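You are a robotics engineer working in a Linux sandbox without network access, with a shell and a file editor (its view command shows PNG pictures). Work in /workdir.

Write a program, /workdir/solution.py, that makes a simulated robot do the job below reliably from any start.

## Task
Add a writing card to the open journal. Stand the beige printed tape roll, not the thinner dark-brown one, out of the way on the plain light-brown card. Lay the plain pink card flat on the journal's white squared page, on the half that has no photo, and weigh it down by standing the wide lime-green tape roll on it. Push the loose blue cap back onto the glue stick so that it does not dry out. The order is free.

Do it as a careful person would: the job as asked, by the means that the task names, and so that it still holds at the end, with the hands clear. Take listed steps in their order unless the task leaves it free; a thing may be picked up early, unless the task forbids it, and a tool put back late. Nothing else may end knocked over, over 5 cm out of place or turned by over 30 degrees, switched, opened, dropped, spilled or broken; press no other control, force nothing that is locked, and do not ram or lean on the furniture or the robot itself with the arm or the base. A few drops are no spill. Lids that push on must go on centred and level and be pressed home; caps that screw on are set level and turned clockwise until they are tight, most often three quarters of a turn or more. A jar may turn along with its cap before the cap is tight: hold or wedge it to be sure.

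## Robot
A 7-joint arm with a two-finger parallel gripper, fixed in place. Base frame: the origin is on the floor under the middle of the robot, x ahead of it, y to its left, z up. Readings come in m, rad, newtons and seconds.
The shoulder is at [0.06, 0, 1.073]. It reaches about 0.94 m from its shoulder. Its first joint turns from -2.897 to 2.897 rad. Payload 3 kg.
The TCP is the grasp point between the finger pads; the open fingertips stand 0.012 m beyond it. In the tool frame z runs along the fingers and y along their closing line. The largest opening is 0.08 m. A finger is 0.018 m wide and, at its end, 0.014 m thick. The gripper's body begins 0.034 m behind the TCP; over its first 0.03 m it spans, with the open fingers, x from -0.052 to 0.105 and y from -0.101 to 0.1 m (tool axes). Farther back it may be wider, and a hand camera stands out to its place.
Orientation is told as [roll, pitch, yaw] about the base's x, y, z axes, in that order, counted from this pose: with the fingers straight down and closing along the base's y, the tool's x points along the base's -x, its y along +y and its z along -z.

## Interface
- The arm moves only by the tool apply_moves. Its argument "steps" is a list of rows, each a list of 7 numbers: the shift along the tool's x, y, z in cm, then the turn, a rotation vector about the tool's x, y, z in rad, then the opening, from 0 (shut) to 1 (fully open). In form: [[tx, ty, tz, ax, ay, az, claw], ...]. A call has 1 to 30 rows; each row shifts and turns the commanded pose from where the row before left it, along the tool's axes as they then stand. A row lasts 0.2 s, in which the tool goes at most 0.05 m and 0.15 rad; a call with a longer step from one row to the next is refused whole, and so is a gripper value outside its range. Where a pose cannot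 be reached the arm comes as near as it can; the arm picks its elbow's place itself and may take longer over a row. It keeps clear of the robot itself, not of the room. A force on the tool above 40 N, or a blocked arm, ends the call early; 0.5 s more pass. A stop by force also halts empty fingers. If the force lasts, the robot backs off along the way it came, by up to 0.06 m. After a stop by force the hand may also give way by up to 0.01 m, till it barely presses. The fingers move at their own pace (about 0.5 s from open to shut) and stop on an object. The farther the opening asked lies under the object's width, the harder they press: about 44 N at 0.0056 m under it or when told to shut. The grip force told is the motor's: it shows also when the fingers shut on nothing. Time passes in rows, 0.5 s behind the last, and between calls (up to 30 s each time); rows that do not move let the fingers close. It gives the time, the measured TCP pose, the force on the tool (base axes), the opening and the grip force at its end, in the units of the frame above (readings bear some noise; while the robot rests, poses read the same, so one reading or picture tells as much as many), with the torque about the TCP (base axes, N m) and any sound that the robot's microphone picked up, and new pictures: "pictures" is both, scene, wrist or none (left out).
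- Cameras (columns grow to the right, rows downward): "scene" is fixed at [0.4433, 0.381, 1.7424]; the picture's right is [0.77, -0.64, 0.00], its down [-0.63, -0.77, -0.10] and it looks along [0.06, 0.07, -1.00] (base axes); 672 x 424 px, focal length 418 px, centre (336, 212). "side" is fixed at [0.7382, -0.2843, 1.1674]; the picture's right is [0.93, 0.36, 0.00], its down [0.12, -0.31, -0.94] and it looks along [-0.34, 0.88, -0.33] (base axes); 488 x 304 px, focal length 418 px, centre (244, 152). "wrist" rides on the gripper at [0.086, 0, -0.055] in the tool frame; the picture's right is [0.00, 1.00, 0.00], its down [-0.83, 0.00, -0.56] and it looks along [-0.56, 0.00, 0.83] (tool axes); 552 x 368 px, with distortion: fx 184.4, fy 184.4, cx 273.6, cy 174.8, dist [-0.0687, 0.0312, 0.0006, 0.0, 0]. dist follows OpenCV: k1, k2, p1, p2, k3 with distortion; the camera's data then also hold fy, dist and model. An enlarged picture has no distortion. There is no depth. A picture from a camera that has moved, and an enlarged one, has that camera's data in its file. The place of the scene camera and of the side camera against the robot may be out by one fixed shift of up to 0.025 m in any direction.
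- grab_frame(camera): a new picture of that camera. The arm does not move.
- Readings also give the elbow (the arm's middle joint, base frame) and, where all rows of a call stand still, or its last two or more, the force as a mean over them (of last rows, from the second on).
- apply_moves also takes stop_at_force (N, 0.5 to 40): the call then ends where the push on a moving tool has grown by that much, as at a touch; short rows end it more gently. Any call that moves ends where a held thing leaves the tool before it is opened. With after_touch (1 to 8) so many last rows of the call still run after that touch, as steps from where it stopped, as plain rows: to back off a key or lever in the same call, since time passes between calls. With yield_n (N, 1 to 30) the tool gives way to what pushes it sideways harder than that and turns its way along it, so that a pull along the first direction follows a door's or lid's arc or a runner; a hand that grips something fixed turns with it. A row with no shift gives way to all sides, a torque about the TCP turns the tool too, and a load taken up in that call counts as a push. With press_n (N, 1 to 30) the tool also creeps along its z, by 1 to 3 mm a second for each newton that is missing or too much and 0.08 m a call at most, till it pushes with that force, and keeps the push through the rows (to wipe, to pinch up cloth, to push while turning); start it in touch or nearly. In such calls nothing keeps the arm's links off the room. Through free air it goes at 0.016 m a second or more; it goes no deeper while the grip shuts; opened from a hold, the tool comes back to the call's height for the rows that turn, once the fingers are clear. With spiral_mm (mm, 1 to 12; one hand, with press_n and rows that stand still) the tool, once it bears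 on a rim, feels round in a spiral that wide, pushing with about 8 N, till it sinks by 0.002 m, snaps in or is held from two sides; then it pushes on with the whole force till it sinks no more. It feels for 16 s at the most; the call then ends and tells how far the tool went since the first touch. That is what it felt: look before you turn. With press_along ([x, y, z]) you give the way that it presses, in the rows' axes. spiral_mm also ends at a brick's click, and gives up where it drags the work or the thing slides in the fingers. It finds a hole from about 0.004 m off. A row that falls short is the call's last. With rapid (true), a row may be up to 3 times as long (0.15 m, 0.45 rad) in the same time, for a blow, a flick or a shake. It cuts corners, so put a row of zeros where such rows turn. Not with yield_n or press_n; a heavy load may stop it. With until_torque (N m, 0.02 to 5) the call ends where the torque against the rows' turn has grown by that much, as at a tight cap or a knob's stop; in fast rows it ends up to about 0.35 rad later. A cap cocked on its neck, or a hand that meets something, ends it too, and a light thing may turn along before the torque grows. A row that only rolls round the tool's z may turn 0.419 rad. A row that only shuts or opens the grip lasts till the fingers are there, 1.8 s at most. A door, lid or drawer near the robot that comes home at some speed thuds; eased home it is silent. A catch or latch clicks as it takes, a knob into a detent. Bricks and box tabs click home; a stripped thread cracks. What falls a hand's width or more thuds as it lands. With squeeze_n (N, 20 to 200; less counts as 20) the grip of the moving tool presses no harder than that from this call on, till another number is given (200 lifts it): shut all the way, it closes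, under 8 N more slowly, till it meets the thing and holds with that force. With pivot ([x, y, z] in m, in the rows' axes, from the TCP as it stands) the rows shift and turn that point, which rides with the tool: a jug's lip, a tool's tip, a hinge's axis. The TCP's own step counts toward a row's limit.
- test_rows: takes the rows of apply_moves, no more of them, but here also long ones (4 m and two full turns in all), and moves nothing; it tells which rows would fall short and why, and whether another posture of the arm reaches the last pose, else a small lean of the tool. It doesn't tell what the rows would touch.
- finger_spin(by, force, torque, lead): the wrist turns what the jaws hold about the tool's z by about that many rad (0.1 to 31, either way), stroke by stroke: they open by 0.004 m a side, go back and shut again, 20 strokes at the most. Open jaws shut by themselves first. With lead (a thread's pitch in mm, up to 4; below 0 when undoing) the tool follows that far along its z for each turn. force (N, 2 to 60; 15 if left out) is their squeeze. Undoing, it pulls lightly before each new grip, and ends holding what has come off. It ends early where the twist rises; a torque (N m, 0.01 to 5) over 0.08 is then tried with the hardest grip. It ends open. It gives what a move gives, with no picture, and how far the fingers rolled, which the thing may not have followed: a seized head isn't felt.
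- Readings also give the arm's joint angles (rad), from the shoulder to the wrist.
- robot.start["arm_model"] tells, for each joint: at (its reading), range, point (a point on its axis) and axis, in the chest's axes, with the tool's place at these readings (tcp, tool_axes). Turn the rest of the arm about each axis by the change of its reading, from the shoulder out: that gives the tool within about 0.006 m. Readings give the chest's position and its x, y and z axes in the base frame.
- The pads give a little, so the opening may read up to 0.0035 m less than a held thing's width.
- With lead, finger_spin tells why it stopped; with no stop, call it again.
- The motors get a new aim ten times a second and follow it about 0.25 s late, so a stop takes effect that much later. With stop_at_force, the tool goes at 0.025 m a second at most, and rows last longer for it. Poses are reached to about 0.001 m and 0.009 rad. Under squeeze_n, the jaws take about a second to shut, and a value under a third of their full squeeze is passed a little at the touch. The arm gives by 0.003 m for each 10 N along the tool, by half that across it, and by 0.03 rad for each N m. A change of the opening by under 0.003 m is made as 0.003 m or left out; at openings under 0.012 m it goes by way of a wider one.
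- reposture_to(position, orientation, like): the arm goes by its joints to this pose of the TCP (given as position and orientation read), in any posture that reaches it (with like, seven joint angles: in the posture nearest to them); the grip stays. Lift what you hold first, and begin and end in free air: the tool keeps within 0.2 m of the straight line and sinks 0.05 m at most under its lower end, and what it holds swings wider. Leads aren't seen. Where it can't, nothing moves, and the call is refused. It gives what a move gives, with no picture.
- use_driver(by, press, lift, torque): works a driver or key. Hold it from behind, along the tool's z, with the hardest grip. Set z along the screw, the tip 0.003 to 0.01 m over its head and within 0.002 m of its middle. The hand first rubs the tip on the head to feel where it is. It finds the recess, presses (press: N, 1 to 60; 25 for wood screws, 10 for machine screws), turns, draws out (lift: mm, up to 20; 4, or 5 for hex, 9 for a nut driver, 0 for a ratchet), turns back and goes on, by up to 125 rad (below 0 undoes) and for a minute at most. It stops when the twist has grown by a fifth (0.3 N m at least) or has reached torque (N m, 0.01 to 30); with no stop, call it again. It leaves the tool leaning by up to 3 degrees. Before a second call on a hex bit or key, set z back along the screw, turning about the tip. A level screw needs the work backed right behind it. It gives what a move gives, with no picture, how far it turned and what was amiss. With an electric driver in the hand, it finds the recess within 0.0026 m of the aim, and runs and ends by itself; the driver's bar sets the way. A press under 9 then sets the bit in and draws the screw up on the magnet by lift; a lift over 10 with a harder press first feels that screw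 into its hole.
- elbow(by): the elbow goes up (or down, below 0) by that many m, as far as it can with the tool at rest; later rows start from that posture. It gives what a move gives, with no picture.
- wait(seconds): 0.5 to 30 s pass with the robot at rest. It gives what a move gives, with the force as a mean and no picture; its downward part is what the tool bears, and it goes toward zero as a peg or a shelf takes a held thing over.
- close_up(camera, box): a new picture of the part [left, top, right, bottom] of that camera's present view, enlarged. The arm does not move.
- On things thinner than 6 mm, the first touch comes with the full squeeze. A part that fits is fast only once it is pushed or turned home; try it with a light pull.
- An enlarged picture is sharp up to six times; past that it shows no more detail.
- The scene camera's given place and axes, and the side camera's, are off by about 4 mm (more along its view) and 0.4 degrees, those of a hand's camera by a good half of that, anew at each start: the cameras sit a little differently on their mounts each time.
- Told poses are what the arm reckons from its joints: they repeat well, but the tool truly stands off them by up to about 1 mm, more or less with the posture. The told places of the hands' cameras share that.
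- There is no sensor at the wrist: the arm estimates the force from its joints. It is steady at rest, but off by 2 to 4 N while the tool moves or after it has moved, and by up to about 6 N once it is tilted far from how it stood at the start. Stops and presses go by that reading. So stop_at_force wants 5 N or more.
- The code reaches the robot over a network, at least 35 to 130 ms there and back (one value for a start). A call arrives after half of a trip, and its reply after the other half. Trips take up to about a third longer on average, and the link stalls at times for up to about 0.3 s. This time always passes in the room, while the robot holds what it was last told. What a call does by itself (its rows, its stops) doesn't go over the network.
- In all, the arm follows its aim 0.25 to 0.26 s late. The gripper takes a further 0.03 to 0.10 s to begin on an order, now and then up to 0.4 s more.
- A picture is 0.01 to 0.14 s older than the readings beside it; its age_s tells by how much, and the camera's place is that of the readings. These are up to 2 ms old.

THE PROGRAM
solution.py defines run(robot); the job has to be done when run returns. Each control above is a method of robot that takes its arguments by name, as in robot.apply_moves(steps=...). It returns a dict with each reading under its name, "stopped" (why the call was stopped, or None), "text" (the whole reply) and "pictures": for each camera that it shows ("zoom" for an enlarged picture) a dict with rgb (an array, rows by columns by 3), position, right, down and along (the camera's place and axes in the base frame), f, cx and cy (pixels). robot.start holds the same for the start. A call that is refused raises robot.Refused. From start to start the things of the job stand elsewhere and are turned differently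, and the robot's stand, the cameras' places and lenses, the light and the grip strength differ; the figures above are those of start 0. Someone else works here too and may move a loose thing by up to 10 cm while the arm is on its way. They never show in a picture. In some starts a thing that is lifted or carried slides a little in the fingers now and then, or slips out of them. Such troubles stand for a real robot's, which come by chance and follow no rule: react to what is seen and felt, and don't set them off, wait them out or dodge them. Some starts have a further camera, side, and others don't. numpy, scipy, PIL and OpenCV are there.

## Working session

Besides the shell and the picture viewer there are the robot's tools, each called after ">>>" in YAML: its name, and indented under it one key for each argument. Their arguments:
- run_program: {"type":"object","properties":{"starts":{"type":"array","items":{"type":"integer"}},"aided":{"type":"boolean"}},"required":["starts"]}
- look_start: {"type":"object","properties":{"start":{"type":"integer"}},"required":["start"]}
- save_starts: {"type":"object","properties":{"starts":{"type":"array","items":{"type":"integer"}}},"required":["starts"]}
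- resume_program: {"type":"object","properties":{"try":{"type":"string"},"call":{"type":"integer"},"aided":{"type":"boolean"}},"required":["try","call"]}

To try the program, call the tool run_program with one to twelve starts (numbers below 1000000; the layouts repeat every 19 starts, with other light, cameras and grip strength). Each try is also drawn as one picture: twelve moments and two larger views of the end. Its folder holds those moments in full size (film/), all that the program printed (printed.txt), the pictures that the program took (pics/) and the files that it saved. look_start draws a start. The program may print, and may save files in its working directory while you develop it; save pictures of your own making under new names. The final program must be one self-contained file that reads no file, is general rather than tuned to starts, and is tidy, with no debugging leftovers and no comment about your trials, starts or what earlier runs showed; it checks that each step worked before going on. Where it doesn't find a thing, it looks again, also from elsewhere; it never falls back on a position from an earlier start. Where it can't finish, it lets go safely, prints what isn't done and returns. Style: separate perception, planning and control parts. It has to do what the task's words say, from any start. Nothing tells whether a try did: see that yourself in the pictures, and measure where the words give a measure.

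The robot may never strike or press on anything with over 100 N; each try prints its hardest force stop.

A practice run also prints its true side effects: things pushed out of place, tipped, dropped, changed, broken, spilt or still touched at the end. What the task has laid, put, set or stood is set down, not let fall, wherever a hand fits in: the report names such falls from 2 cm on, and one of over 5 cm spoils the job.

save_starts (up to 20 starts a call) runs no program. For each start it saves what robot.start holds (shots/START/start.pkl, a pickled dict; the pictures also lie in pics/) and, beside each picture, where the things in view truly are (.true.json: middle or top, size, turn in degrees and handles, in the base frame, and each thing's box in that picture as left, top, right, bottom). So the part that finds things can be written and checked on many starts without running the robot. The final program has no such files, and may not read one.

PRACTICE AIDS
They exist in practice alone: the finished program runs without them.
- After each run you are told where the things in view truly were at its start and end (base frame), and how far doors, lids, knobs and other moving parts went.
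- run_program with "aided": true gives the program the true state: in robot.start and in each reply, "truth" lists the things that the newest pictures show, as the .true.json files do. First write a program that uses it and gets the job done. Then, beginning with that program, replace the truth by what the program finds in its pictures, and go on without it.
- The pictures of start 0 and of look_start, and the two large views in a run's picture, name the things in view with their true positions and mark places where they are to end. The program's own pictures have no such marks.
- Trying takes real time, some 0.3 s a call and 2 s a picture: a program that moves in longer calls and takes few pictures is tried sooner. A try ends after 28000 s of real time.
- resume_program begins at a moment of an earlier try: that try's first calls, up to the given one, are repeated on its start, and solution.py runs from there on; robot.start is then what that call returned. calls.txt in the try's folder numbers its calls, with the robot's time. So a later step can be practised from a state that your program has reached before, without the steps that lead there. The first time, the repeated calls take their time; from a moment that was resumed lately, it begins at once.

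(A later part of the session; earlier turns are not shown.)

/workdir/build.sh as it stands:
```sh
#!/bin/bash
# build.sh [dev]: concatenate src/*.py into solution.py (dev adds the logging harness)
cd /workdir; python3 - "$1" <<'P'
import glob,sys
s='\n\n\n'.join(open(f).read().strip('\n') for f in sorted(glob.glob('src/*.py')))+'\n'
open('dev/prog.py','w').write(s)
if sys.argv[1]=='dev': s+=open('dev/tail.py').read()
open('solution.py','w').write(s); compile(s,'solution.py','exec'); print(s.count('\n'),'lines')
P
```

>>> run_program:
  starts: [9,7]
  aided: true

```text
start 9: the program crashed; ended at 43 s after 33 calls; force stops 1, the hardest at 81 N; side effects: none; picture: runs/017_start9/film.png
truly, at the start (base frame, m): vintage label tape roll middle [0.598, 0.552, 0.767], turned 152.0 degrees; kraft journalling card middle [0.228, 0.457, 0.75], turned -107.0 degrees; pink journalling card middle [0.327, 0.315, 0.75], turned 86.0 degrees; squared page lower half top [0.58, 0.55, 0.754], turned -43.0 degrees; wide lime tape roll middle [0.417, 0.758, 0.766], turned 112.0 degrees; glue stick middle [0.637, -0.063, 0.79], turned -111.0 degrees; glue cap middle [0.566, 0.269, 0.764], turned -45.0 degrees
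truly, at the end (base frame, m): vintage label tape roll middle [0.598, 0.552, 0.767], turned 152.0 degrees; kraft journalling card middle [0.228, 0.457, 0.75], turned -107.0 degrees; pink journalling card middle [0.349, 0.306, 0.75], turned 86.0 degrees; squared page lower half top [0.58, 0.55, 0.754], turned -43.0 degrees; wide lime tape roll middle [0.417, 0.758, 0.766], turned 112.0 degrees; glue stick middle [0.637, -0.063, 0.79], turned -111.0 degrees; glue cap middle [0.566, 0.269, 0.764], turned -45.0 degrees; bead page marker middle [0.575, 0.474, 0.755], turned to 0.4 degrees (shut -100.0, open 100.0); bead page marker middle [0.587, 0.464, 0.755], turned to 0.4 degrees (shut -100.0, open 100.0); pen cap middle [0.254, 0.664, 0.756], turned -43.0 degrees; small kraft tape roll middle [0.731, 0.344, 0.756], turned -123.0 degrees; squared page middle [0.62, 0.59, 0.754], turned to 180.0 degrees (shut 0.0, open 180.0); journal front cover middle [0.619, 0.591, 0.752], turned to 180.0 degrees (shut 0.0, open 180.0); checked page middle [0.69, 0.524, 0.757], turned to -0.0 degrees (shut 0.0, open 180.0); tea-stained page middle [0.692, 0.522, 0.756], turned to -0.0 degrees (shut 0.0, open 180.0); blue page middle [0.693, 0.521, 0.755], turned to -0.0 degrees (shut 0.0, open 180.0)
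truly, parts that move: bead page marker turns from -100 (shut) to 100 (open) degrees: 0.4 at the start, 0.4 to 0.4 on the way, 0.4 at the end; bead page marker turns from -100 (shut) to 100 (open) degrees: 0.4 at the start, 0.4 to 0.4 on the way, 0.4 at the end; squared page turns from 0 (shut) to 180 (open) degrees: 180 at the start, 180 to 180 on the way, 180 at the end; journal front cover turns from 0 (shut) to 180 (open) degrees: 180 at the start, 180 to 180 on the way, 180 at the end; checked page turns from 0 (shut) to 180 (open) degrees: -0 at the start, -0 to -0 on the way, -0 at the end; tea-stained page turns from 0 (shut) to 180 (open) degrees: -0 at the start, -0 to -0 on the way, -0 at the end; blue page turns from 0 (shut) to 180 (open) degrees: -0 at the start, -0 to -0 on the way, -0 at the end
Traceback (most recent call last):
  File "solution.py", line 1452, in run
    arm.shift(0.012*UP)
    ~~~~~~~~~^^^^^^^^^^
  File "solution.py", line 866, in shift
    self.go(Pose(self.pose.position + vector, self.pose.axes), step=step)
    ~~~~~~~^^^^^^^^^^^^^^^^^^^^^^^^^^^^^^^^^^^^^^^^^^^^^^^^^^^^^^^^^^^^^^
  File "solution.py", line 863, in go
    raise Setback("the arm fell short of its aim")
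<run_path>.Setback: the arm fell short of its aim

start 7: the program crashed; ended at 47 s after 33 calls; force stops 1, the hardest at 48 N; side effects: card pink is still touched; picture: runs/017_start7/film.png
truly, at the start (base frame, m): vintage label tape roll middle [0.667, -0.455, 0.767], turned -166.0 degrees; kraft journalling card middle [0.362, -0.337, 0.75], turned -72.0 degrees; pink journalling card middle [0.342, -0.545, 0.75], turned -39.0 degrees; squared page lower half top [0.649, -0.471, 0.754], turned -88.0 degrees; wide lime tape roll middle [0.681, -0.209, 0.766], turned 67.0 degrees; glue stick middle [0.243, -0.613, 0.79], turned -158.0 degrees; black journal pen middle [0.497, -0.106, 0.755], turned -88.0 degrees; beach sticker photo middle [0.566, 0.007, 0.751], turned -90.0 degrees; meadow sticker photo middle [0.566, -0.077, 0.751], turned -90.0 degrees; pen cap middle [0.499, -0.16, 0.756], turned -88.0 degrees; sticker liner board middle [0.63, -0.035, 0.751], turned -90.0 degrees; vintage washi strip middle [0.642, 0.01, 0.751], turned -88.0 degrees; floral washi strip middle [0.642, -0.08, 0.751], turned -89.0 degrees; navy washi strip middle [0.678, 0.01, 0.751], turned -90.0 degrees; cream journalling card middle [0.64, 0.115, 0.75], turned -86.0 degrees; star washi strip middle [0.678, -0.08, 0.751], turned -91.0 degrees
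truly, at the end (base frame, m): vintage label tape roll middle [0.667, -0.455, 0.767], turned -166.0 degrees; kraft journalling card middle [0.362, -0.337, 0.75], turned -72.0 degrees; pink journalling card middle [0.346, -0.556, 0.75], turned -39.0 degrees; squared page lower half top [0.649, -0.471, 0.754], turned -88.0 degrees; wide lime tape roll middle [0.681, -0.209, 0.766], turned 67.0 degrees; glue stick middle [0.243, -0.613, 0.79], turned -158.0 degrees; glue cap middle [0.44, -0.66, 0.764], turned -90.0 degrees; bead page marker middle [0.592, -0.521, 0.755], turned to 0.4 degrees (shut -100.0, open 100.0); small kraft tape roll middle [0.61, -0.723, 0.756], turned -168.0 degrees; double-sided tape roll middle [0.538, -0.838, 0.754], turned 177.0 degrees; black tape roll middle [0.669, -0.717, 0.756], turned 145.0 degrees; checked page middle [0.708, -0.568, 0.757], turned to -0.0 degrees (shut 0.0, open 180.0); tea-stained page middle [0.708, -0.57, 0.756], turned to -0.0 degrees (shut 0.0, open 180.0); blue page middle [0.708, -0.572, 0.755], turned to -0.0 degrees (shut 0.0, open 180.0); journal middle [0.708, -0.574, 0.752], turned -88.0 degrees; squared page middle [0.705, -0.471, 0.754], turned to 180.0 degrees (shut 0.0, open 180.0)
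truly, parts that move: bead page marker turns from -100 (shut) to 100 (open) degrees: 0.4 at the start, 0.4 to 0.4 on the way, 0.4 at the end; bead page marker turns from -100 (shut) to 100 (open) degrees: 0.4 at the start, 0.4 to 0.4 on the way, 0.4 at the end; checked page turns from 0 (shut) to 180 (open) degrees: -0 at the start, -0 to -0 on the way, -0 at the end; tea-stained page turns from 0 (shut) to 180 (open) degrees: -0 at the start, -0 to -0 on the way, -0 at the end; blue page turns from 0 (shut) to 180 (open) degrees: -0 at the start, -0 to -0 on the way, -0 at the end; squared page turns from 0 (shut) to 180 (open) degrees: 180 at the start, 180 to 180 on the way, 180 at the end; bead page marker turns from -100 (shut) to 100 (open) degrees: 0.4 at the start, 0.4 to 0.4 on the way, 0.4 at the end; journal front cover turns from 0 (shut) to 180 (open) degrees: 180 at the start, 180 to 180 on the way, 180 at the end
Traceback (most recent call last):
  File "solution.py", line 1452, in run
    arm.shift(0.012*UP)
    ~~~~~~~~~^^^^^^^^^^
  File "solution.py", line 866, in shift
    self.go(Pose(self.pose.position + vector, self.pose.axes), step=step)
    ~~~~~~~^^^^^^^^^^^^^^^^^^^^^^^^^^^^^^^^^^^^^^^^^^^^^^^^^^^^^^^^^^^^^^
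  File "solution.py", line 863, in go
    raise Setback("the arm fell short of its aim")
<run_path>.Setback: the arm fell short of its aim
```

```bash
cd /workdir; ./build.sh; wc -l src/*.py; cat src/00_head.py src/30_control.py
```

```text
1424 lines
  109 src/00_head.py
  423 src/10_percept.py
  268 src/20_plan.py
  123 src/30_control.py
  166 src/40_observer.py
  327 src/50_job.py
 1416 total
"""Add a writing card to the open journal and cap the glue stick.

Parts: geometry, perception (pictures -> places of things), planning (places ->
poses and routes), control (poses -> robot calls) and the job itself.
Lengths are in metres and angles in radians, in the robot's base frame.
"""
import math
from collections import namedtuple

import cv2
import numpy as np
from scipy.optimize import least_squares
from scipy.spatial.transform import Rotation

Cylinder = namedtuple("Cylinder", "radius height")

DESK_HEIGHT = 0.75                      # nominal; the hand measures it by touch
CARD_LENGTH, CARD_WIDTH = 0.102, 0.076
PAGE_HEIGHT = 0.004                     # of the squared page over the desk
PHOTO_LENGTH, PHOTO_WIDTH = 0.100, 0.074
PHOTO_OFFSET = (0.102, 0.0005)          # the photo's middle, from the middle of the free half
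PAGE_FOOT, PAGE_SPINE = -0.0495, -0.053  # the page's lower edge and the spine, from there too
BORE_RADIUS = 0.015                     # of the tape rolls
CAP_CHAMFER = 0.001
STICK_SHOULDER = 0.065                  # the cap's rim rests here when it is home
STICK_BANDS = (0.013, 0.060)            # the dark label lies between these heights
CYLINDERS = {"beige roll": Cylinder(0.023, 0.025), "lime roll": Cylinder(0.0275, 0.032),
             "cap": Cylinder(0.0131, 0.028), "glue stick": Cylinder(0.0131, 0.081),
             "capped stick": Cylinder(0.0131, 0.093)}
JOURNAL = np.array([(-0.06, -0.165), (0.165, 0.055)])   # its corners, from the middle of the free half

FINGERTIP = 0.0125                      # beyond the TCP
MAX_OPENING = 0.08
UP = np.array([0.0, 0.0, 1.0])


class Setback(Exception):
    """A step did not go as planned; it may be tried again."""


# ---------------------------------------------------------------- geometry

Pose = namedtuple("Pose", "position axes")
FINGERS_DOWN = np.diag([-1.0, 1.0, -1.0])


def turn(vector):
    return Rotation.from_rotvec(np.asarray(vector, float)).as_matrix()


def turn_between(axes_from, axes_to):
    """The rotation vector, in the first axes, that leads to the second."""
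    return Rotation.from_matrix(axes_from.T @ axes_to).as_rotvec()


def heading(angle):
    return np.array([math.cos(angle), math.sin(angle), 0.0])


def bearing(vector):
    return math.atan2(vector[1], vector[0])


def wrap(angle, period=2 * math.pi):
    return (angle + period / 2) % period - period / 2


def gap(a, b):
    """Level distance between two points."""
    return math.hypot(a[0] - b[0], a[1] - b[1])


def at_height(point, z):
    return np.array([point[0], point[1], z])


def ramp(value, zero, one):
    return np.clip((value - zero) / (one - zero), 0.0, 1.0)


def grid(xs, ys, zs=(0.0,)):
    return np.stack(np.meshgrid(xs, ys, zs, indexing="ij"), -1).reshape(-1, 3)


def arcs(radii, heights, first=-180, last=165, count=24):
    """Points on level circles round the z axis, between two angles given in degrees."""
    r, z, a = grid(radii, heights, np.radians(np.linspace(first, last, count))).T
    return np.stack([r * np.cos(a), r * np.sin(a), z], -1)


def rim(length, width, count=7):
    """Points round a level rectangle and their outward normals."""
    s = np.linspace(-0.42, 0.42, count)
    ends, sides = grid([-length / 2, length / 2], s * width), grid(s * length, [-width / 2, width / 2])
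    return np.vstack([ends, sides]), np.vstack([np.sign(ends) * [1, 0, 0], np.sign(sides) * [0, 1, 0]])


def ball(centre, radius):
    return centre + radius * np.vstack([np.eye(3), -np.eye(3)])


def placed(points, position, yaw):
    """Local points, turned about z and shifted; position and yaw may be arrays of many places."""
    cos, sin = np.cos(yaw)[..., None], np.sin(yaw)[..., None]
    x, y, z = points.T
    turned = np.stack([cos * x - sin * y, sin * x + cos * y, z + 0 * cos], -1)
    return turned + np.asarray(position)[..., None, :]


# ---------------------------------------------------------------- control

class Arm:
    """Turns poses into robot calls, and notices when one goes wrong."""

    def __init__(self, robot):
        self.robot, self.reading = robot, robot.start
        self.model = ArmModel(robot.start)
        self.opening = MAX_OPENING      # as asked
        self.holding = False

    @property
    def pose(self):
        return Pose(np.array(self.reading["position"], float),
                    Rotation.from_euler("xyz", self.reading["orientation"]).as_matrix() @ FINGERS_DOWN)

    @property
    def width(self):
        return self.reading["grip_width"]

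    def call(self, control, **arguments):
        try:
            reply = getattr(self.robot, control)(**arguments)
        except self.robot.Refused as refusal:
            raise Setback(f"the robot refused {control}: {refusal}") from None
        if "position" in reply:
            self.reading = reply
        return reply

    def rows(self, poses, step, turn_step):
        rows, last = [], self.pose
        for pose in poses:
            shift, spin = pose.position - last.position, turn_between(last.axes, pose.axes)
            count = math.ceil(max(np.linalg.norm(shift) / step, np.linalg.norm(spin) / turn_step, 1))
            for i in range(count):
                axes = last.axes @ turn(spin * i / count)
                rows.append([*map(float, 100 * shift @ axes / count), *map(float, spin / count),
                             self.opening / MAX_OPENING])
            last = pose
        return rows

    def send(self, rows, **options):
        """Run rows; returns why they were stopped, if they were."""
        for first in range(0, len(rows), 30):
            stopped = self.call("apply_moves", steps=rows[first:first + 30], **options)["stopped"]
            if stopped and "left the tool" in stopped:
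                self.holding = False
                raise Setback("it slipped out of the fingers")
            if stopped:
                return stopped
        return None

    def go(self, *poses, step=0.04, turn_step=0.13):
        """Move through free air along these poses."""
        stopped = self.send(self.rows(poses, step, turn_step))
        if stopped:
            raise Setback(f"the arm was stopped: {stopped}")
        if np.linalg.norm(self.pose.position - poses[-1].position) > 0.008:
            raise Setback("the arm fell short of its aim")

    def shift(self, vector, step=0.04):
        self.go(Pose(self.pose.position + vector, self.pose.axes), step=step)

    def travel(self, goal, floor):
        """Go to a pose: up, over at a height that keeps the whole hand above the floor, and down."""
        start, boxes = self.pose, hand_boxes(MAX_OPENING)
        height = floor + max(depth_below(pose.axes, boxes) for pose in (start, *self.model.arc(start, goal)))
        first, last = (raised(pose, max(0, height - pose.position[2])) for pose in (start, goal))
        if first.position[2] > start.position[2] + 0.005:
            self.go(first)
        self.go(*self.model.arc(first, last))
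        if last.position[2] > goal.position[2]:
            self.go(goal)

    def feel(self, goal, step=0.004):
        """Move gently to a pose; tells whether a touch ended the move. A stop counts once it recurs."""
        before = None
        for _ in range(5):
            if not self.send(self.rows([goal], step, 0.05), stop_at_force=6):
                return False
            if before is not None and np.linalg.norm(self.pose.position - before) < 0.0015:
                break
            before, step = self.pose.position, 0.001
        return True

    def approach(self, goal):
        """Move gently to a pose that should be free."""
        if self.feel(goal) and np.linalg.norm(self.pose.position - goal.position) > 0.003:
            raise Setback("something is in the hand's way")

    def rest(self, rows=1, **options):
        return self.send([[0, 0, 0, 0, 0, 0, self.opening / MAX_OPENING]] * rows, **options)

    def open(self, opening):
        self.opening, self.holding = opening, False
        self.rest(2)

    def shut(self, squeeze):
        self.opening = 0.0
        self.rest(3, squeeze_n=squeeze)
        self.holding = True

    def press_down(self, force, rows):
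        self.rest(rows, press_n=force, press_along=(-self.pose.axes[2]).tolist())

    def rub(self, poses, force):
        """Bear down with a force and move through these poses, at whatever height that takes."""
        self.press_down(force, 3)
        height = self.pose.position[2]
        rows = self.rows([Pose(at_height(pose.position, height), pose.axes) for pose in poses], 0.003, 0.05)
        return self.send(rows, press_n=force)

    def reposture(self, pose, joints):
        orientation = Rotation.from_matrix(pose.axes @ FINGERS_DOWN).as_euler("xyz")
        reply = self.call("reposture_to", position=pose.position.tolist(), orientation=orientation.tolist(),
                          like=joints.tolist())
        if reply["stopped"]:
            raise Setback(f"the arm was stopped: {reply['stopped']}")

    def picture(self, camera, box=None):
        if box is None:
            return self.call("grab_frame", camera=camera)["pictures"][camera]
        return self.call("close_up", camera=camera, box=box)["pictures"]["zoom"]
```

```bash
cd /workdir; cat src/50_job.py
```

```text
# ---------------------------------------------------------------- the job

Hold = namedtuple("Hold", "height opening squeeze")     # the TCP over the thing's foot; the opening to take it with
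HOLDS = {"beige roll": Hold(0.019, 0.08, 30), "lime roll": Hold(0.022, 0.08, 30), "cap": Hold(0.02, 0.055, 40)}
CARRY_HEIGHT = 0.03                     # of a carried thing over the desk, where nothing is in its way
ATTEMPTS = 5


class Job:
    def __init__(self, robot):
        self.arm = Arm(robot)
        self.eye = Observer(self.arm)
        self.model = self.arm.model
        self.origin = None              # the pose at which the cylinder in the hand was taken
        self.bad_grips = {name: [] for name in HOLDS}
        self.bad_grabs = []

    def run(self):
        goals = [("stand the beige tape roll on the light-brown card", self.beige_roll_is_placed, self.place_beige_roll),
                 ("lay the pink card on the free half of the page", self.card_is_laid, self.lay_card),
                 ("stand the lime tape roll on the pink card", self.lime_roll_is_placed, self.place_lime_roll),
                 ("push the cap onto the glue stick", self.stick_is_capped, self.cap_stick)]
        self.prepare()
        undone = goals
        for _ in range(3):
            for _, is_done, do in undone:
                self.attempt(lambda: self.achieve(is_done, do))
            undone = [goal for goal in goals if not self.attempt(goal[1], 2)]
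            if not undone:
                break
        self.attempt(self.stand_clear, 2)
        for words, _, _ in undone:
            print("Not done:", words)
        if not undone:
            print("All done.")

    def attempt(self, action, attempts=ATTEMPTS):
        """What the action returns; after a setback the hand is freed and the action is tried again."""
        for _ in range(attempts):
            try:
                return action()
            except Setback as setback:
                print("Setback:", setback)
                self.recover()
        return None

    @staticmethod
    def achieve(is_done, do):
        if not is_done():
            do()
            if not is_done():
                raise Setback("the step did not work out")

    def recover(self):
        """Put back what the hand holds, and lift the hand clear."""
        try:
            if self.arm.holding and self.origin:
                self.set_down(*self.origin)
        except Setback as setback:
            print("Setback:", setback)
        try:
            if not self.arm.holding:
                self.arm.open(max(self.arm.opening, self.arm.width, 0.04))
            self.stand_clear()
        except Setback as setback:
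            print("Setback:", setback)

    def stand_clear(self):
        pose = self.arm.pose
        rise = self.eye.desk + HEADROOM + 0.03 + depth_below(pose.axes, hand_boxes(MAX_OPENING)) - pose.position[2]
        if rise > 0:
            self.arm.shift(rise * UP, step=0.02)

    def obstacles(self, *without):
        return obstacle_points(self.eye.places, without)

    # -- getting ready

    def prepare(self):
        self.attempt(lambda: self.eye.calibrate_camera("pink card"))
        for name in ("brown card", "page", "beige roll", "lime roll", "cap", "glue stick"):
            self.attempt(lambda: self.eye.locate(name), 1)
        self.attempt(self.feel_desk)

    def feel_desk(self):
        card = self.eye.locate("pink card")
        descent = plan_descent(self.model, card.position + FINGERTIP * UP, 0.0, 0.03, self.obstacles("pink card"))
        if descent is None:
            raise Setback("the hand has no room to touch the desk")
        self.touch_card(descent[1], 0.03)
        self.eye.correct_height(self.arm.pose.position[2] - FINGERTIP)
        self.stand_clear()

    def touch_card(self, pose, opening):
        self.arm.opening = opening
        self.eye.hover(raised(pose, 0.05))
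        self.arm.approach(raised(pose, 0.012))
        if not self.arm.feel(raised(pose, -0.012), step=0.001):
            raise Setback("the fingers did not find the card")

    # -- standing things

    def plan_move(self, name, target, *around_target):
        """Poses to take a cylinder and to stand it on a point."""
        hold, source = HOLDS[name], self.eye.places[name].position
        flat = ("page", "pink card", "brown card")
        return plan_transfer(self.model, source + hold.height * UP, target + hold.height * UP, hold.opening,
                             self.obstacles(name, *flat), self.obstacles(name, *flat, *around_target),
                             self.bad_grips[name])

    def take(self, name, pose):
        """Grip a standing cylinder, looking at it from above and again from between the fingers."""
        hold, cylinder = HOLDS[name], CYLINDERS[name]
        self.arm.opening = hold.opening
        self.eye.hover(raised(pose, cylinder.height + 0.015))
        for height in (cylinder.height + 0.015, 0.0):
            seen = self.eye.glance(name)
            if seen is None or gap(seen.position, pose.position) > 0.006:
                raise Setback(f"the {name} has moved")
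            pose = Pose(seen.position + hold.height * UP, pose.axes)
            try:
                self.arm.approach(pose)
            except Setback:
                self.bad_grips[name].append(pose.axes)
                raise
        self.arm.shut(hold.squeeze)
        if abs(self.arm.width - 2 * cylinder.radius) > 0.004:
            self.arm.open(hold.opening)
            raise Setback(f"the fingers missed the {name}")
        self.origin = (name, pose)

    def carry(self, name, pose):
        """Bring the held cylinder over a pose, as low as is free."""
        hold, cylinder = HOLDS[name], CYLINDERS[name]
        reach = cylinder.radius + 0.01
        boxes = hand_boxes(2 * cylinder.radius) + [((-reach, -reach, -0.01), (reach, reach, hold.height))]
        lowest = max(self.eye.desk + CARRY_HEIGHT + hold.height, pose.position[2] + 0.02)
        poses = plan_carry(self.model, self.arm.pose, pose, boxes, self.obstacles(name), lowest)
        self.arm.go(poses[0], step=0.015)
        self.arm.go(*poses[1:])
        if self.arm.width < 2 * cylinder.radius - 0.008:
            self.arm.holding = False
            raise Setback(f"the {name} slipped out of the fingers")

    def set_down(self, name, pose):
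        if gap(self.arm.pose.position, pose.position) > 0.015:
            self.carry(name, pose)
        self.arm.go(Pose(at_height(pose.position, self.arm.pose.position[2]), pose.axes))
        if not (self.arm.feel(raised(pose, 0.004)) or self.arm.feel(raised(pose, -0.012), step=0.001)):
            raise Setback(f"the {name} met no ground")
        self.arm.open(HOLDS[name].opening)
        self.eye.places[name] = Sighting(pose.position - HOLDS[name].height * UP, 0.0, 0.0)
        self.arm.shift(0.04 * UP, step=0.015)

    def stand_on_card(self, name, card_name):
        card = self.eye.locate(card_name)
        self.eye.locate(name)
        take, put = self.plan_move(name, card.position)
        self.take(name, take)
        self.carry(name, put)
        seen = self.eye.glance(card_name, held=CYLINDERS[name])
        if seen is None or gap(seen.position, card.position) > 0.012:
            raise Setback(f"the {card_name} has moved")
        self.set_down(name, Pose(seen.position + HOLDS[name].height * UP, put.axes))

    def stands_on_card(self, name, card_name):
        roll = self.eye.locate(name)
        card = self.eye.places.get(card_name)
        if card is None or gap(card.position, roll.position) > 0.03:
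            return False
        card = self.eye.glance(card_name) or self.eye.locate(card_name)
        offset = np.abs((roll.position - card.position) @ turn(card.yaw * UP))[:2]
        return bool(np.all(offset + CYLINDERS[name].radius < [CARD_LENGTH / 2, CARD_WIDTH / 2]))

    def beige_roll_is_placed(self):
        return self.stands_on_card("beige roll", "brown card")

    def place_beige_roll(self):
        self.stand_on_card("beige roll", "brown card")

    def lime_roll_is_placed(self):
        return self.stands_on_card("lime roll", "pink card")

    def place_lime_roll(self):
        if not self.card_is_laid():
            raise Setback("the pink card is not on the page yet")
        self.stand_on_card("lime roll", "pink card")

    # -- the pink card

    def card_is_laid(self):
        card, page = self.eye.locate("pink card"), self.eye.places.get("page")
        return page is not None and gap(card.position, page.position) < 0.01 \
            and abs(wrap(card.yaw - page.yaw, math.pi / 2)) < 0.2

    def lay_card(self):
        page = self.eye.locate("page")
        card = self.eye.locate("pink card")
        if gap(card.position, page.position) < 0.05:
            self.slide_card(card, [Sighting(self.eye.ground(page.position), page.yaw, 1)], "page")
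            return
        grab = self.bring_card_to_edge()
        length = self.pinch_card(grab)
        self.put_card_down(grab.side, length)

    def slide_card(self, card, goals, *under):
        """Slide the card to one of the goals or, where the hand is too cramped for that, to a place with more room."""
        edge, obstacles = self.eye.edge, self.obstacles("pink card", *under)
        clutter = (lambda points: np.zeros(1)) if under else self.eye.clutter_map()
        slide = plan_slide(self.model, card, goals, edge, obstacles, clutter) \
            or plan_slide(self.model, card, roomy_goals(card, edge, obstacles), edge, obstacles, clutter)
        if slide is None:
            raise Setback("there is no free way to slide the pink card")
        self.touch_card(slide.poses[0], slide.opening)
        seen = self.eye.glance("pink card")
        if seen is None or gap(seen.position, card.position) > 0.004:
            raise Setback("the pink card has moved")
        self.arm.rub(slide.poses[1:], 12)
        self.eye.places["pink card"] = card._replace(position=self.eye.ground(self.arm.pose.position))
        self.arm.shift(0.015 * UP, step=0.005)

    def bring_card_to_edge(self):
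        """Slide the card till one end overhangs the desk where the hand can get at it."""
        card = self.eye.places["pink card"]
        goals = edge_goals(self.model, self.eye.edge, self.bad_grabs)
        self.eye.measure_edge(min(goals, key=lambda goal: gap(goal.position, card.position), default=card).position)
        for _ in range(4):
            card, edge = self.eye.locate("pink card"), self.eye.edge
            inside = (card.position - edge.point) @ edge.inward
            point = card.position - inside * edge.inward
            if abs(CARD_LENGTH / 2 - inside - CARD_OVERHANG) < 0.005 \
                    and abs(wrap(card.yaw - bearing(edge.inward), math.pi)) < 0.12 \
                    and all(gap(point, other) > 0.04 for other in self.bad_grabs):
                grab = plan_grab(self.model, edge, point)
                if grab:
                    return grab
            self.slide_card(card, edge_goals(self.model, edge, self.bad_grabs))
        raise Setback("the pink card does not come to lie over the edge")

    def pinch_card(self, grab):
        """Take the overhanging card by its faces and lift it; returns how far it stands out beyond the TCP."""
        arm, edge = self.arm, self.eye.edge
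        card = self.eye.places["pink card"]
        yaw = bearing(edge.inward) + wrap(card.yaw - bearing(edge.inward), math.pi)
        forward, axes = heading(yaw), pitched(yaw, 0, grab.side)
        length = ((card.position - edge.point) @ edge.inward + 0.009 + FINGERTIP) + CARD_LENGTH / 2
        pinch = Pose(card.position + (CARD_LENGTH / 2 - length) * forward + 0.0005 * UP, axes)
        before = Pose(pinch.position - 0.05 * forward, axes)
        arm.opening = 0.04
        self.eye.hover(Pose(before.position + 0.22 * UP, leaning(self.model.azimuth(before.position))))
        try:
            arm.reposture(raised(before, 0.22), grab.joints)
            arm.go(raised(before, 0.07))
            seen = self.eye.glance("pink card")
            if seen is None or gap(seen.position, card.position) > 0.005:
                raise Setback("the pink card has moved")
            arm.go(before, step=0.02)
            arm.approach(pinch)
        except Setback:
            arm.go(Pose(at_height(before.position, arm.pose.position[2]), arm.pose.axes), step=0.01)
            raise
        arm.shut(40)
        self.origin = None
        arm.go(raised(pinch, 0.02), step=0.007)
        arm.go(Pose(pinch.position + 0.045 * UP + 0.02 * forward, pitched(yaw, 0.25, grab.side)),
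               Pose(pinch.position + 0.095 * UP + 0.03 * forward, pitched(yaw, LAY_PITCH, grab.side)), step=0.015)
        return length

    def put_card_down(self, side, length):
        arm, page = self.arm, self.eye.places["page"]
        middle = self.eye.ground(page.position) + 0.0005 * UP
        poses = plan_lay(middle, page.yaw, side, length, 0.03)
        boxes = hand_boxes(0) + [((-CARD_WIDTH / 2, 0, 0), (CARD_WIDTH / 2, 0, length))]
        route = plan_carry(self.model, arm.pose, poses[0], boxes, self.obstacles("pink card"),
                           poses[0].position[2] + CARRY_HEIGHT)
        arm.go(route[0], step=0.015)
        arm.go(*route[1:])
        arm.feel(poses[0])
        arm.open(0.03)
        arm.go(*poses[1:], step=0.005, turn_step=0.06)
        self.eye.places["pink card"] = Sighting(middle, page.yaw, 0.0)
        arm.shift(0.04 * UP, step=0.015)

    # -- the glue stick

    def stick_is_capped(self):
        return "capped stick" in self.eye.places and self.eye.inspect("capped stick", self.eye.places["capped stick"].position)

    def cap_stick(self):
        arm, eye = self.arm, self.eye
        stick = eye.locate("glue stick")
        eye.locate("cap")
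        take, put = self.plan_move("cap", stick.position + STICK_SHOULDER * UP, "glue stick")
        self.take("cap", take)
        self.carry("cap", raised(put, 0.015))
        home = self.centre_cap(raised(put, 0.028))
        arm.feel(raised(home, -0.003), step=0.0015)
        if arm.pose.position[2] > home.position[2] + 0.005:
            arm.shift(0.015 * UP, step=0.005)
            raise Setback("the cap caught on the stick's tip")
        for force in (15, 30):
            arm.press_down(force, 8)
        arm.open(HOLDS["cap"].opening)
        eye.places["capped stick"] = eye.places.pop("glue stick")
        del eye.places["cap"]
        arm.shift(0.04 * UP, step=0.01)

    def centre_cap(self, pose):
        """Bring the held cap exactly over the stick; returns the pose at which it will be home."""
        arm, eye = self.arm, self.eye
        arm.go(pose, step=0.01)
        level = turn(bearing(pose.axes[:, 1]) * UP - math.pi / 2 * UP)
        for _ in range(6):
            cap, share = fit_cap(eye.wrist_view(arm.pose.position - 0.008 * UP, 0.03),
                                 Pose(arm.pose.position - HOLDS["cap"].height * UP, level), held=True)
            stick = eye.glance("glue stick", held=Cylinder(0.008, 0.02))
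            if stick is None or share < 0.3:
                raise Setback("the cap and the glue stick are not to be seen together")
            miss = stick.position + STICK_SHOULDER * UP - cap.position
            if math.hypot(*miss[:2]) < 0.0005:
                return Pose(arm.pose.position + miss, pose.axes)
            arm.go(Pose(arm.pose.position + miss * [1, 1, 0], pose.axes), step=0.005)
        raise Setback("the cap does not come to rest over the glue stick")


def run(robot):
    Job(robot).run()
```

```bash
cd /workdir; cat src/20_plan.py
```

```text
# ---------------------------------------------------------------- planning

Grip = namedtuple("Grip", "turn opening turn_rate")         # fingertips on a card; turn_rate in rad per m slid
Slide = namedtuple("Slide", "poses opening")
Grab = namedtuple("Grab", "side joints")                    # side 1: the tool's y points up; -1: down

TWISTS = np.arange(-1.75, 3.2, 0.25)    # of the hand against the arm's plane: what the last joint allows
CARD_GRIPS = [Grip(math.pi / 2, 0.06, 14.0), Grip(-math.pi / 2, 0.06, 14.0), Grip(0, 0.04, 8.0), Grip(math.pi, 0.04, 8.0)]
CARD_OVERHANG = 0.035
LAY_PITCH = math.radians(43)


def leaning(yaw, tilt=0.0):
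    """Tool axes with the fingers down, tipped towards the yaw's direction; they close level."""
    return turn(yaw * UP) @ turn([0, -tilt, 0]) @ FINGERS_DOWN


def pitched(yaw, pitch, side):
    """Tool axes that point along a yaw and down by a pitch, with one finger above the other."""
    return leaning(yaw, math.pi / 2 - pitch) @ turn([0, 0, side * math.pi / 2])


def raised(pose, height):
    return Pose(pose.position + height * UP, pose.axes)


class ArmModel:
    """The arm's kinematics, from the joint axes that the robot reports."""

    def __init__(self, start):
        model, chest = start["arm_model"], np.asarray(start["chest position"], float)
        self.joints, self.limits = np.array(model["at"]), np.array(model["range"])
        self.points, self.directions = model["point"] + chest, np.array(model["axis"])
        self.tool = Pose(model["tcp"] + chest, Rotation.from_matrix(np.transpose(model["tool_axes"])).as_matrix())
        self.shoulder = self.points[1]

    def forward(self, joints):
        """The tool's pose, and each joint's point and direction."""
        spin, shift, points, directions = np.eye(3), np.zeros(3), [], []
        for step, point, direction in zip(turn(self.directions * (joints - self.joints)[:, None]),
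                                          self.points, self.directions):
            points.append(spin @ point + shift)
            directions.append(spin @ direction)
            spin, shift = spin @ step, shift + spin @ (point - step @ point)
        return Pose(spin @ self.tool.position + shift, spin @ self.tool.axes), np.array(points), np.array(directions)

    def solve(self, pose, seed):
        """Joint angles near a seed that reach the pose, well within their ranges and with a bent elbow; or None."""
        low, high = self.limits.T + [[0.12], [-0.12]]
        low[3] = 1.0
        joints = np.clip(seed, low, high)
        for _ in range(25):
            tool, points, directions = self.forward(joints)
            error = np.r_[pose.position - tool.position, 0.3 * tool.axes @ turn_between(tool.axes, pose.axes)]
            if np.linalg.norm(error) < 5e-4:
                return joints
            jacobian = np.vstack([np.cross(directions, tool.position - points).T, 0.3 * directions.T])
            step = jacobian.T @ np.linalg.solve(jacobian @ jacobian.T + 1e-4 * np.eye(6), error)
            joints = np.clip(joints + step * min(1, 0.4 / np.abs(step).max()), low, high)
        return None

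    def azimuth(self, point):
        return bearing(point - self.shoulder)

    def to_polar(self, pose):
        """Radius, azimuth and height about the shoulder's axis; the hand's twist and swing against the arm's plane."""
        azimuth = self.azimuth(pose.position)
        axes = turn(-azimuth * UP) @ pose.axes
        swing = np.cross(-UP, axes[:, 2])
        swing *= math.acos(np.clip(-axes[2, 2], -1, 1)) / max(np.linalg.norm(swing), 1e-9)
        twist = wrap(bearing(-(turn(-swing) @ axes)[:, 0]) - TWISTS.mean()) + TWISTS.mean()
        return np.array([gap(pose.position, self.shoulder), azimuth, pose.position[2], twist, *swing[:2]])

    def from_polar(self, polar):
        radius, azimuth, height, twist, *swing = polar
        return Pose(at_height(self.shoulder + radius * heading(azimuth), height),
                    turn(azimuth * UP) @ turn([*swing, 0]) @ leaning(twist))

    def reaches(self, pose):
        _, azimuth, _, twist, *_ = self.to_polar(pose)
        return self.solve(pose, [azimuth, 0.5, 0, 1.6, 0, 1.0, -twist]) is not None

    def arc(self, start, end):
        """Poses from one to another that swing round the robot and twist the hand the way it can go."""
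        first, last = self.to_polar(start), self.to_polar(end)
        change = last - first
        distance = np.linalg.norm(change[:3] * [1, max(first[0], last[0]), 1])
        angle = abs(change[1]) + abs(change[3]) + np.linalg.norm(change[4:])
        count = math.ceil(max(distance / 0.035, angle / 0.125, 1))
        return [self.from_polar(first + change * (i + 1) / count) for i in range(count)]

    def viewpoint(self, target, distance):
        """A pose whose fingers point at the target from above, leaning as little as the reach allows."""
        for tilt in (0.0, 0.15, 0.3, 0.45, 0.6):
            axes = leaning(self.azimuth(target), tilt)
            pose = Pose(target + distance * (UP - math.tan(tilt) * heading(self.azimuth(target))), axes)
            if self.reaches(pose):
                return pose
        return None


def hand_boxes(opening):
    """The hand's body, camera and fingers as boxes (low corner, high corner) in the tool's axes."""
    inner = opening / 2
    return [((-0.052, -0.101, -0.25), (0.052, 0.101, -0.034)), ((0, -0.04, -0.12), (0.105, 0.04, -0.034)),
            ((-0.011, -inner - 0.016, -0.01), (0.011, inner + 0.016, FINGERTIP)),
            ((-0.013, -inner - 0.032, -0.034), (0.013, inner + 0.032, -0.01))]


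def clearance(poses, boxes, points):
    """The least distance from boxes, which ride along these poses, to any of the points."""
    positions, axes = (np.array(column) for column in zip(*poses))
    local = (points - positions[:, None]) @ axes
    return min(np.linalg.norm(local - np.clip(local, low, high), axis=-1).min(initial=1.0) for low, high in boxes)


def depth_below(axes, boxes):
    """How far the boxes hang below the TCP."""
    return max(-np.minimum(np.multiply(low, axes[2]), np.multiply(high, axes[2])).sum() for low, high in boxes)


def obstacle_points(places, without=()):
    """Points on the outsides of the known things."""
    points = [np.empty((0, 3))]
    for name, sighting in places.items():
        if name in without:
            continue
        if name in CYLINDERS:
            radius, height = CYLINDERS[name]
            local = arcs([radius], np.linspace(0, height, round(height / 0.02) + 1), count=12, last=150)
        elif name == "page":
            local = rim(*np.ptp(JOURNAL, axis=0), 12)[0] + [*JOURNAL.mean(0), 0]
        else:
            local = np.vstack([rim(CARD_LENGTH, CARD_WIDTH)[0],
                               grid([-CARD_LENGTH / 2, CARD_LENGTH / 2], [-CARD_WIDTH / 2, CARD_WIDTH / 2])])
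        points.append(placed(local, sighting.position, sighting.yaw))
    return np.vstack(points)


def plan_descent(model, point, tilt, opening, obstacles, shunned=()):
    """The cost and pose of the best way to bring the TCP down on a point with this tilt, or None."""
    options = []
    for twist in TWISTS:
        pose = Pose(point, leaning(model.azimuth(point) + twist, tilt))
        room = clearance([raised(pose, h) for h in (0, 0.02, 0.04)], hand_boxes(opening), obstacles)
        dislike = sum(math.exp(-(np.linalg.norm(turn_between(pose.axes, axes)) / 0.7) ** 2) for axes in shunned)
        if room > 0.004:
            options.append((abs(tilt) + 0.1 * abs(twist) + 25 * max(0, 0.03 - room) + dislike, pose))
    options.sort(key=lambda option: option[0])
    return next((option for option in options if model.reaches(option[1])), None)


def plan_transfer(model, source, target, opening, source_obstacles, target_obstacles, shunned=()):
    """Poses to take and to set down a standing thing; both lean alike, so that it stays upright."""
    best = (math.inf, None, None)
    for tilt in sorted(np.arange(-5, 6) / 10, key=abs):
        if 2 * abs(tilt) >= best[0]:
            break
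        put = plan_descent(model, target, tilt, opening, target_obstacles)
        take = put and plan_descent(model, source, tilt, opening, source_obstacles, shunned)
        if take and take[0] + put[0] < best[0]:
            best = (take[0] + put[0], take[1], put[1])
    if best[1] is None:
        raise Setback("the hand has no room, or no reach, to take it and set it down")
    return best[1:]


def plan_carry(model, start, end, boxes, obstacles, lowest):
    """The lowest arc, with the TCP at least at a given height, on which the boxes clear the obstacles."""
    for height in lowest + np.arange(0, 0.2, 0.02):
        first, last = (Pose(at_height(pose.position, height), pose.axes) for pose in (start, end))
        poses = [first, *model.arc(first, last)]
        if clearance(poses, boxes, obstacles) > 0.018:
            break
    return poses


def plan_grab(model, edge, point):
    """How the hand, held level, can pinch a card that overhangs the edge at this point; or None."""
    along = (point - model.shoulder) @ np.cross(edge.inward, UP)
    if not 0.33 <= abs(along) <= 0.62:
        return None
    side, yaw = int(np.sign(along)), bearing(edge.inward)
    axes = pitched(yaw, 0, side)
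    joints = [model.azimuth(point) - 0.4 * side, 0.9, 0, 2.2, 1.6 * side, 1.7, -1.5 if side > 0 else -1.64]
    for back, height in ((0.02, 0), (0.07, 0), (0.07, 0.22)):
        joints = model.solve(Pose(point - back * edge.inward + height * UP, axes), joints)
        if joints is None:
            return None
    return Grab(side, joints)


def edge_goals(model, edge, shunned):
    """Places for the card over the edge, where the hand can pinch it."""
    points = [edge.point + along * np.cross(edge.inward, UP) for along in np.arange(-0.9, 0.9, 0.02)]
    return [Sighting(point + (CARD_LENGTH / 2 - CARD_OVERHANG) * edge.inward, bearing(edge.inward), 1)
            for point in points if all(gap(point, other) > 0.05 for other in shunned) and plan_grab(model, edge, point)]


def roomy_goals(card, edge, obstacles):
    """Places near the card, at which the hand can twist freely."""
    tall = obstacles[obstacles[:, 2] > card.position[2] + 0.04]
    return [card._replace(position=point) for point in card.position + arcs([0.05, 0.09], [0], count=12, last=150)
            if (point - edge.point) @ edge.inward > 0.05 and all(gap(point, other) > 0.14 for other in tall)]


def card_routes(card, goals):
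    """Ways of two straight legs from a card to one of the goals: (length, turn rate, positions, yaws)."""
    steps = np.linspace(0, 1, 9)
    for goal in goals:
        change = wrap(goal.yaw - card.yaw, math.pi)
        corners = [(card.position + goal.position) / 2, *(card.position + arcs([0.03, 0.06, 0.11], [0], last=135, count=8))]
        for corner in corners:
            first, second = gap(card.position, corner) + 1e-6, gap(corner, goal.position) + 1e-6
            positions = np.vstack([np.linspace(card.position, corner, 9), np.linspace(corner, goal.position, 9)[1:]])
            for share in (first / (first + second), 0.0, 1.0):
                yaws = card.yaw + change * np.r_[share * steps, share + (1 - share) * steps[1:]]
                rate = max(abs(change) - 0.1, 0) * max(share / first, (1 - share) / second)
                yield first + second, rate, positions, yaws


def plan_slide(model, card, goals, edge, obstacles, clutter):
    """The best way to slide the card, under two fingertips, to one of the goals; or None.

    The card keeps off the obstacles, and as far as it can off what clutter(points) rates as not bare."""
    outline = rim(CARD_LENGTH, CARD_WIDTH)[0]
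    card_box = [((-CARD_LENGTH / 2, -CARD_WIDTH / 2, -0.01), (CARD_LENGTH / 2, CARD_WIDTH / 2, 0.01))]
    wanted = min(0.012, clearance([Pose(card.position, turn(card.yaw * UP))], card_box, obstacles) - 0.001)
    best = (math.inf, None)
    for length, rate, positions, yaws in sorted(card_routes(card, goals), key=lambda route: route[0]):
        if length >= best[0]:
            break
        inside = (positions - edge.point) @ edge.inward
        if rate > CARD_GRIPS[0].turn_rate or inside[8] < min(0.03, (inside[0] + inside[-1]) / 2 - 0.001):
            continue
        frames = [Pose(position, axes) for position, axes in zip(positions, turn(yaws[:, None] * UP))]
        room = clearance(frames, card_box, obstacles)
        cost = length * (1 + 6 * clutter(placed(outline, positions, yaws)).mean()) + 0.002 * rate \
            + 30 * max(0, wanted - room)
        if cost >= best[0]:
            continue
        azimuths = np.array([model.azimuth(position) for position in positions])
        for grip in CARD_GRIPS:
            twists = np.unwrap(wrap(yaws + grip.turn - azimuths - TWISTS.mean())) + TWISTS.mean()
            if rate > grip.turn_rate or twists.min() < TWISTS[0] or twists.max() > TWISTS[-1]:
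                continue
            poses = [Pose(frame.position + FINGERTIP * UP, frame.axes @ leaning(grip.turn)) for frame in frames]
            room = clearance(poses, hand_boxes(grip.opening)[:2], obstacles)
            total = cost + 8 * max(0, 0.03 - room) + 0.01 * np.abs(twists).max() + 0.3 / grip.turn_rate
            if room > 0.006 and total < best[0] and model.reaches(poses[0]):
                best = (total, Slide([poses[0], poses[8], poses[-1]], grip.opening))
    return best[1]


def plan_lay(middle, yaw, side, length, opening):
    """Poses that lay down a card which stands out of the fingers by a length.

    At the first, its far edge is on the ground; there the fingers open. Along the others, the
    lower finger lets the near edge down and draws out from under it."""
    far = middle + CARD_LENGTH / 2 * heading(yaw)
    axes = pitched(yaw, LAY_PITCH, side)
    poses = [Pose(far - length * axes[:, 2], axes)]
    overlap = CARD_LENGTH - length + FINGERTIP
    for pitch, slope, share in ((52, 28, 1), (60, 20, 1), (65, 14, 0.7), (67, 9, 0.3), (67, 6, 0)):
        axes, slope = pitched(yaw, math.radians(pitch), side), math.radians(slope)
        near = far + CARD_LENGTH * (math.sin(slope) * UP - math.cos(slope) * heading(yaw))
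        poses.append(Pose(near + (share * overlap - FINGERTIP) * axes[:, 2] + side * opening / 2 * axes[:, 1], axes))
    return poses + [Pose(poses[-1].position - 0.015 * heading(yaw), axes)]
```

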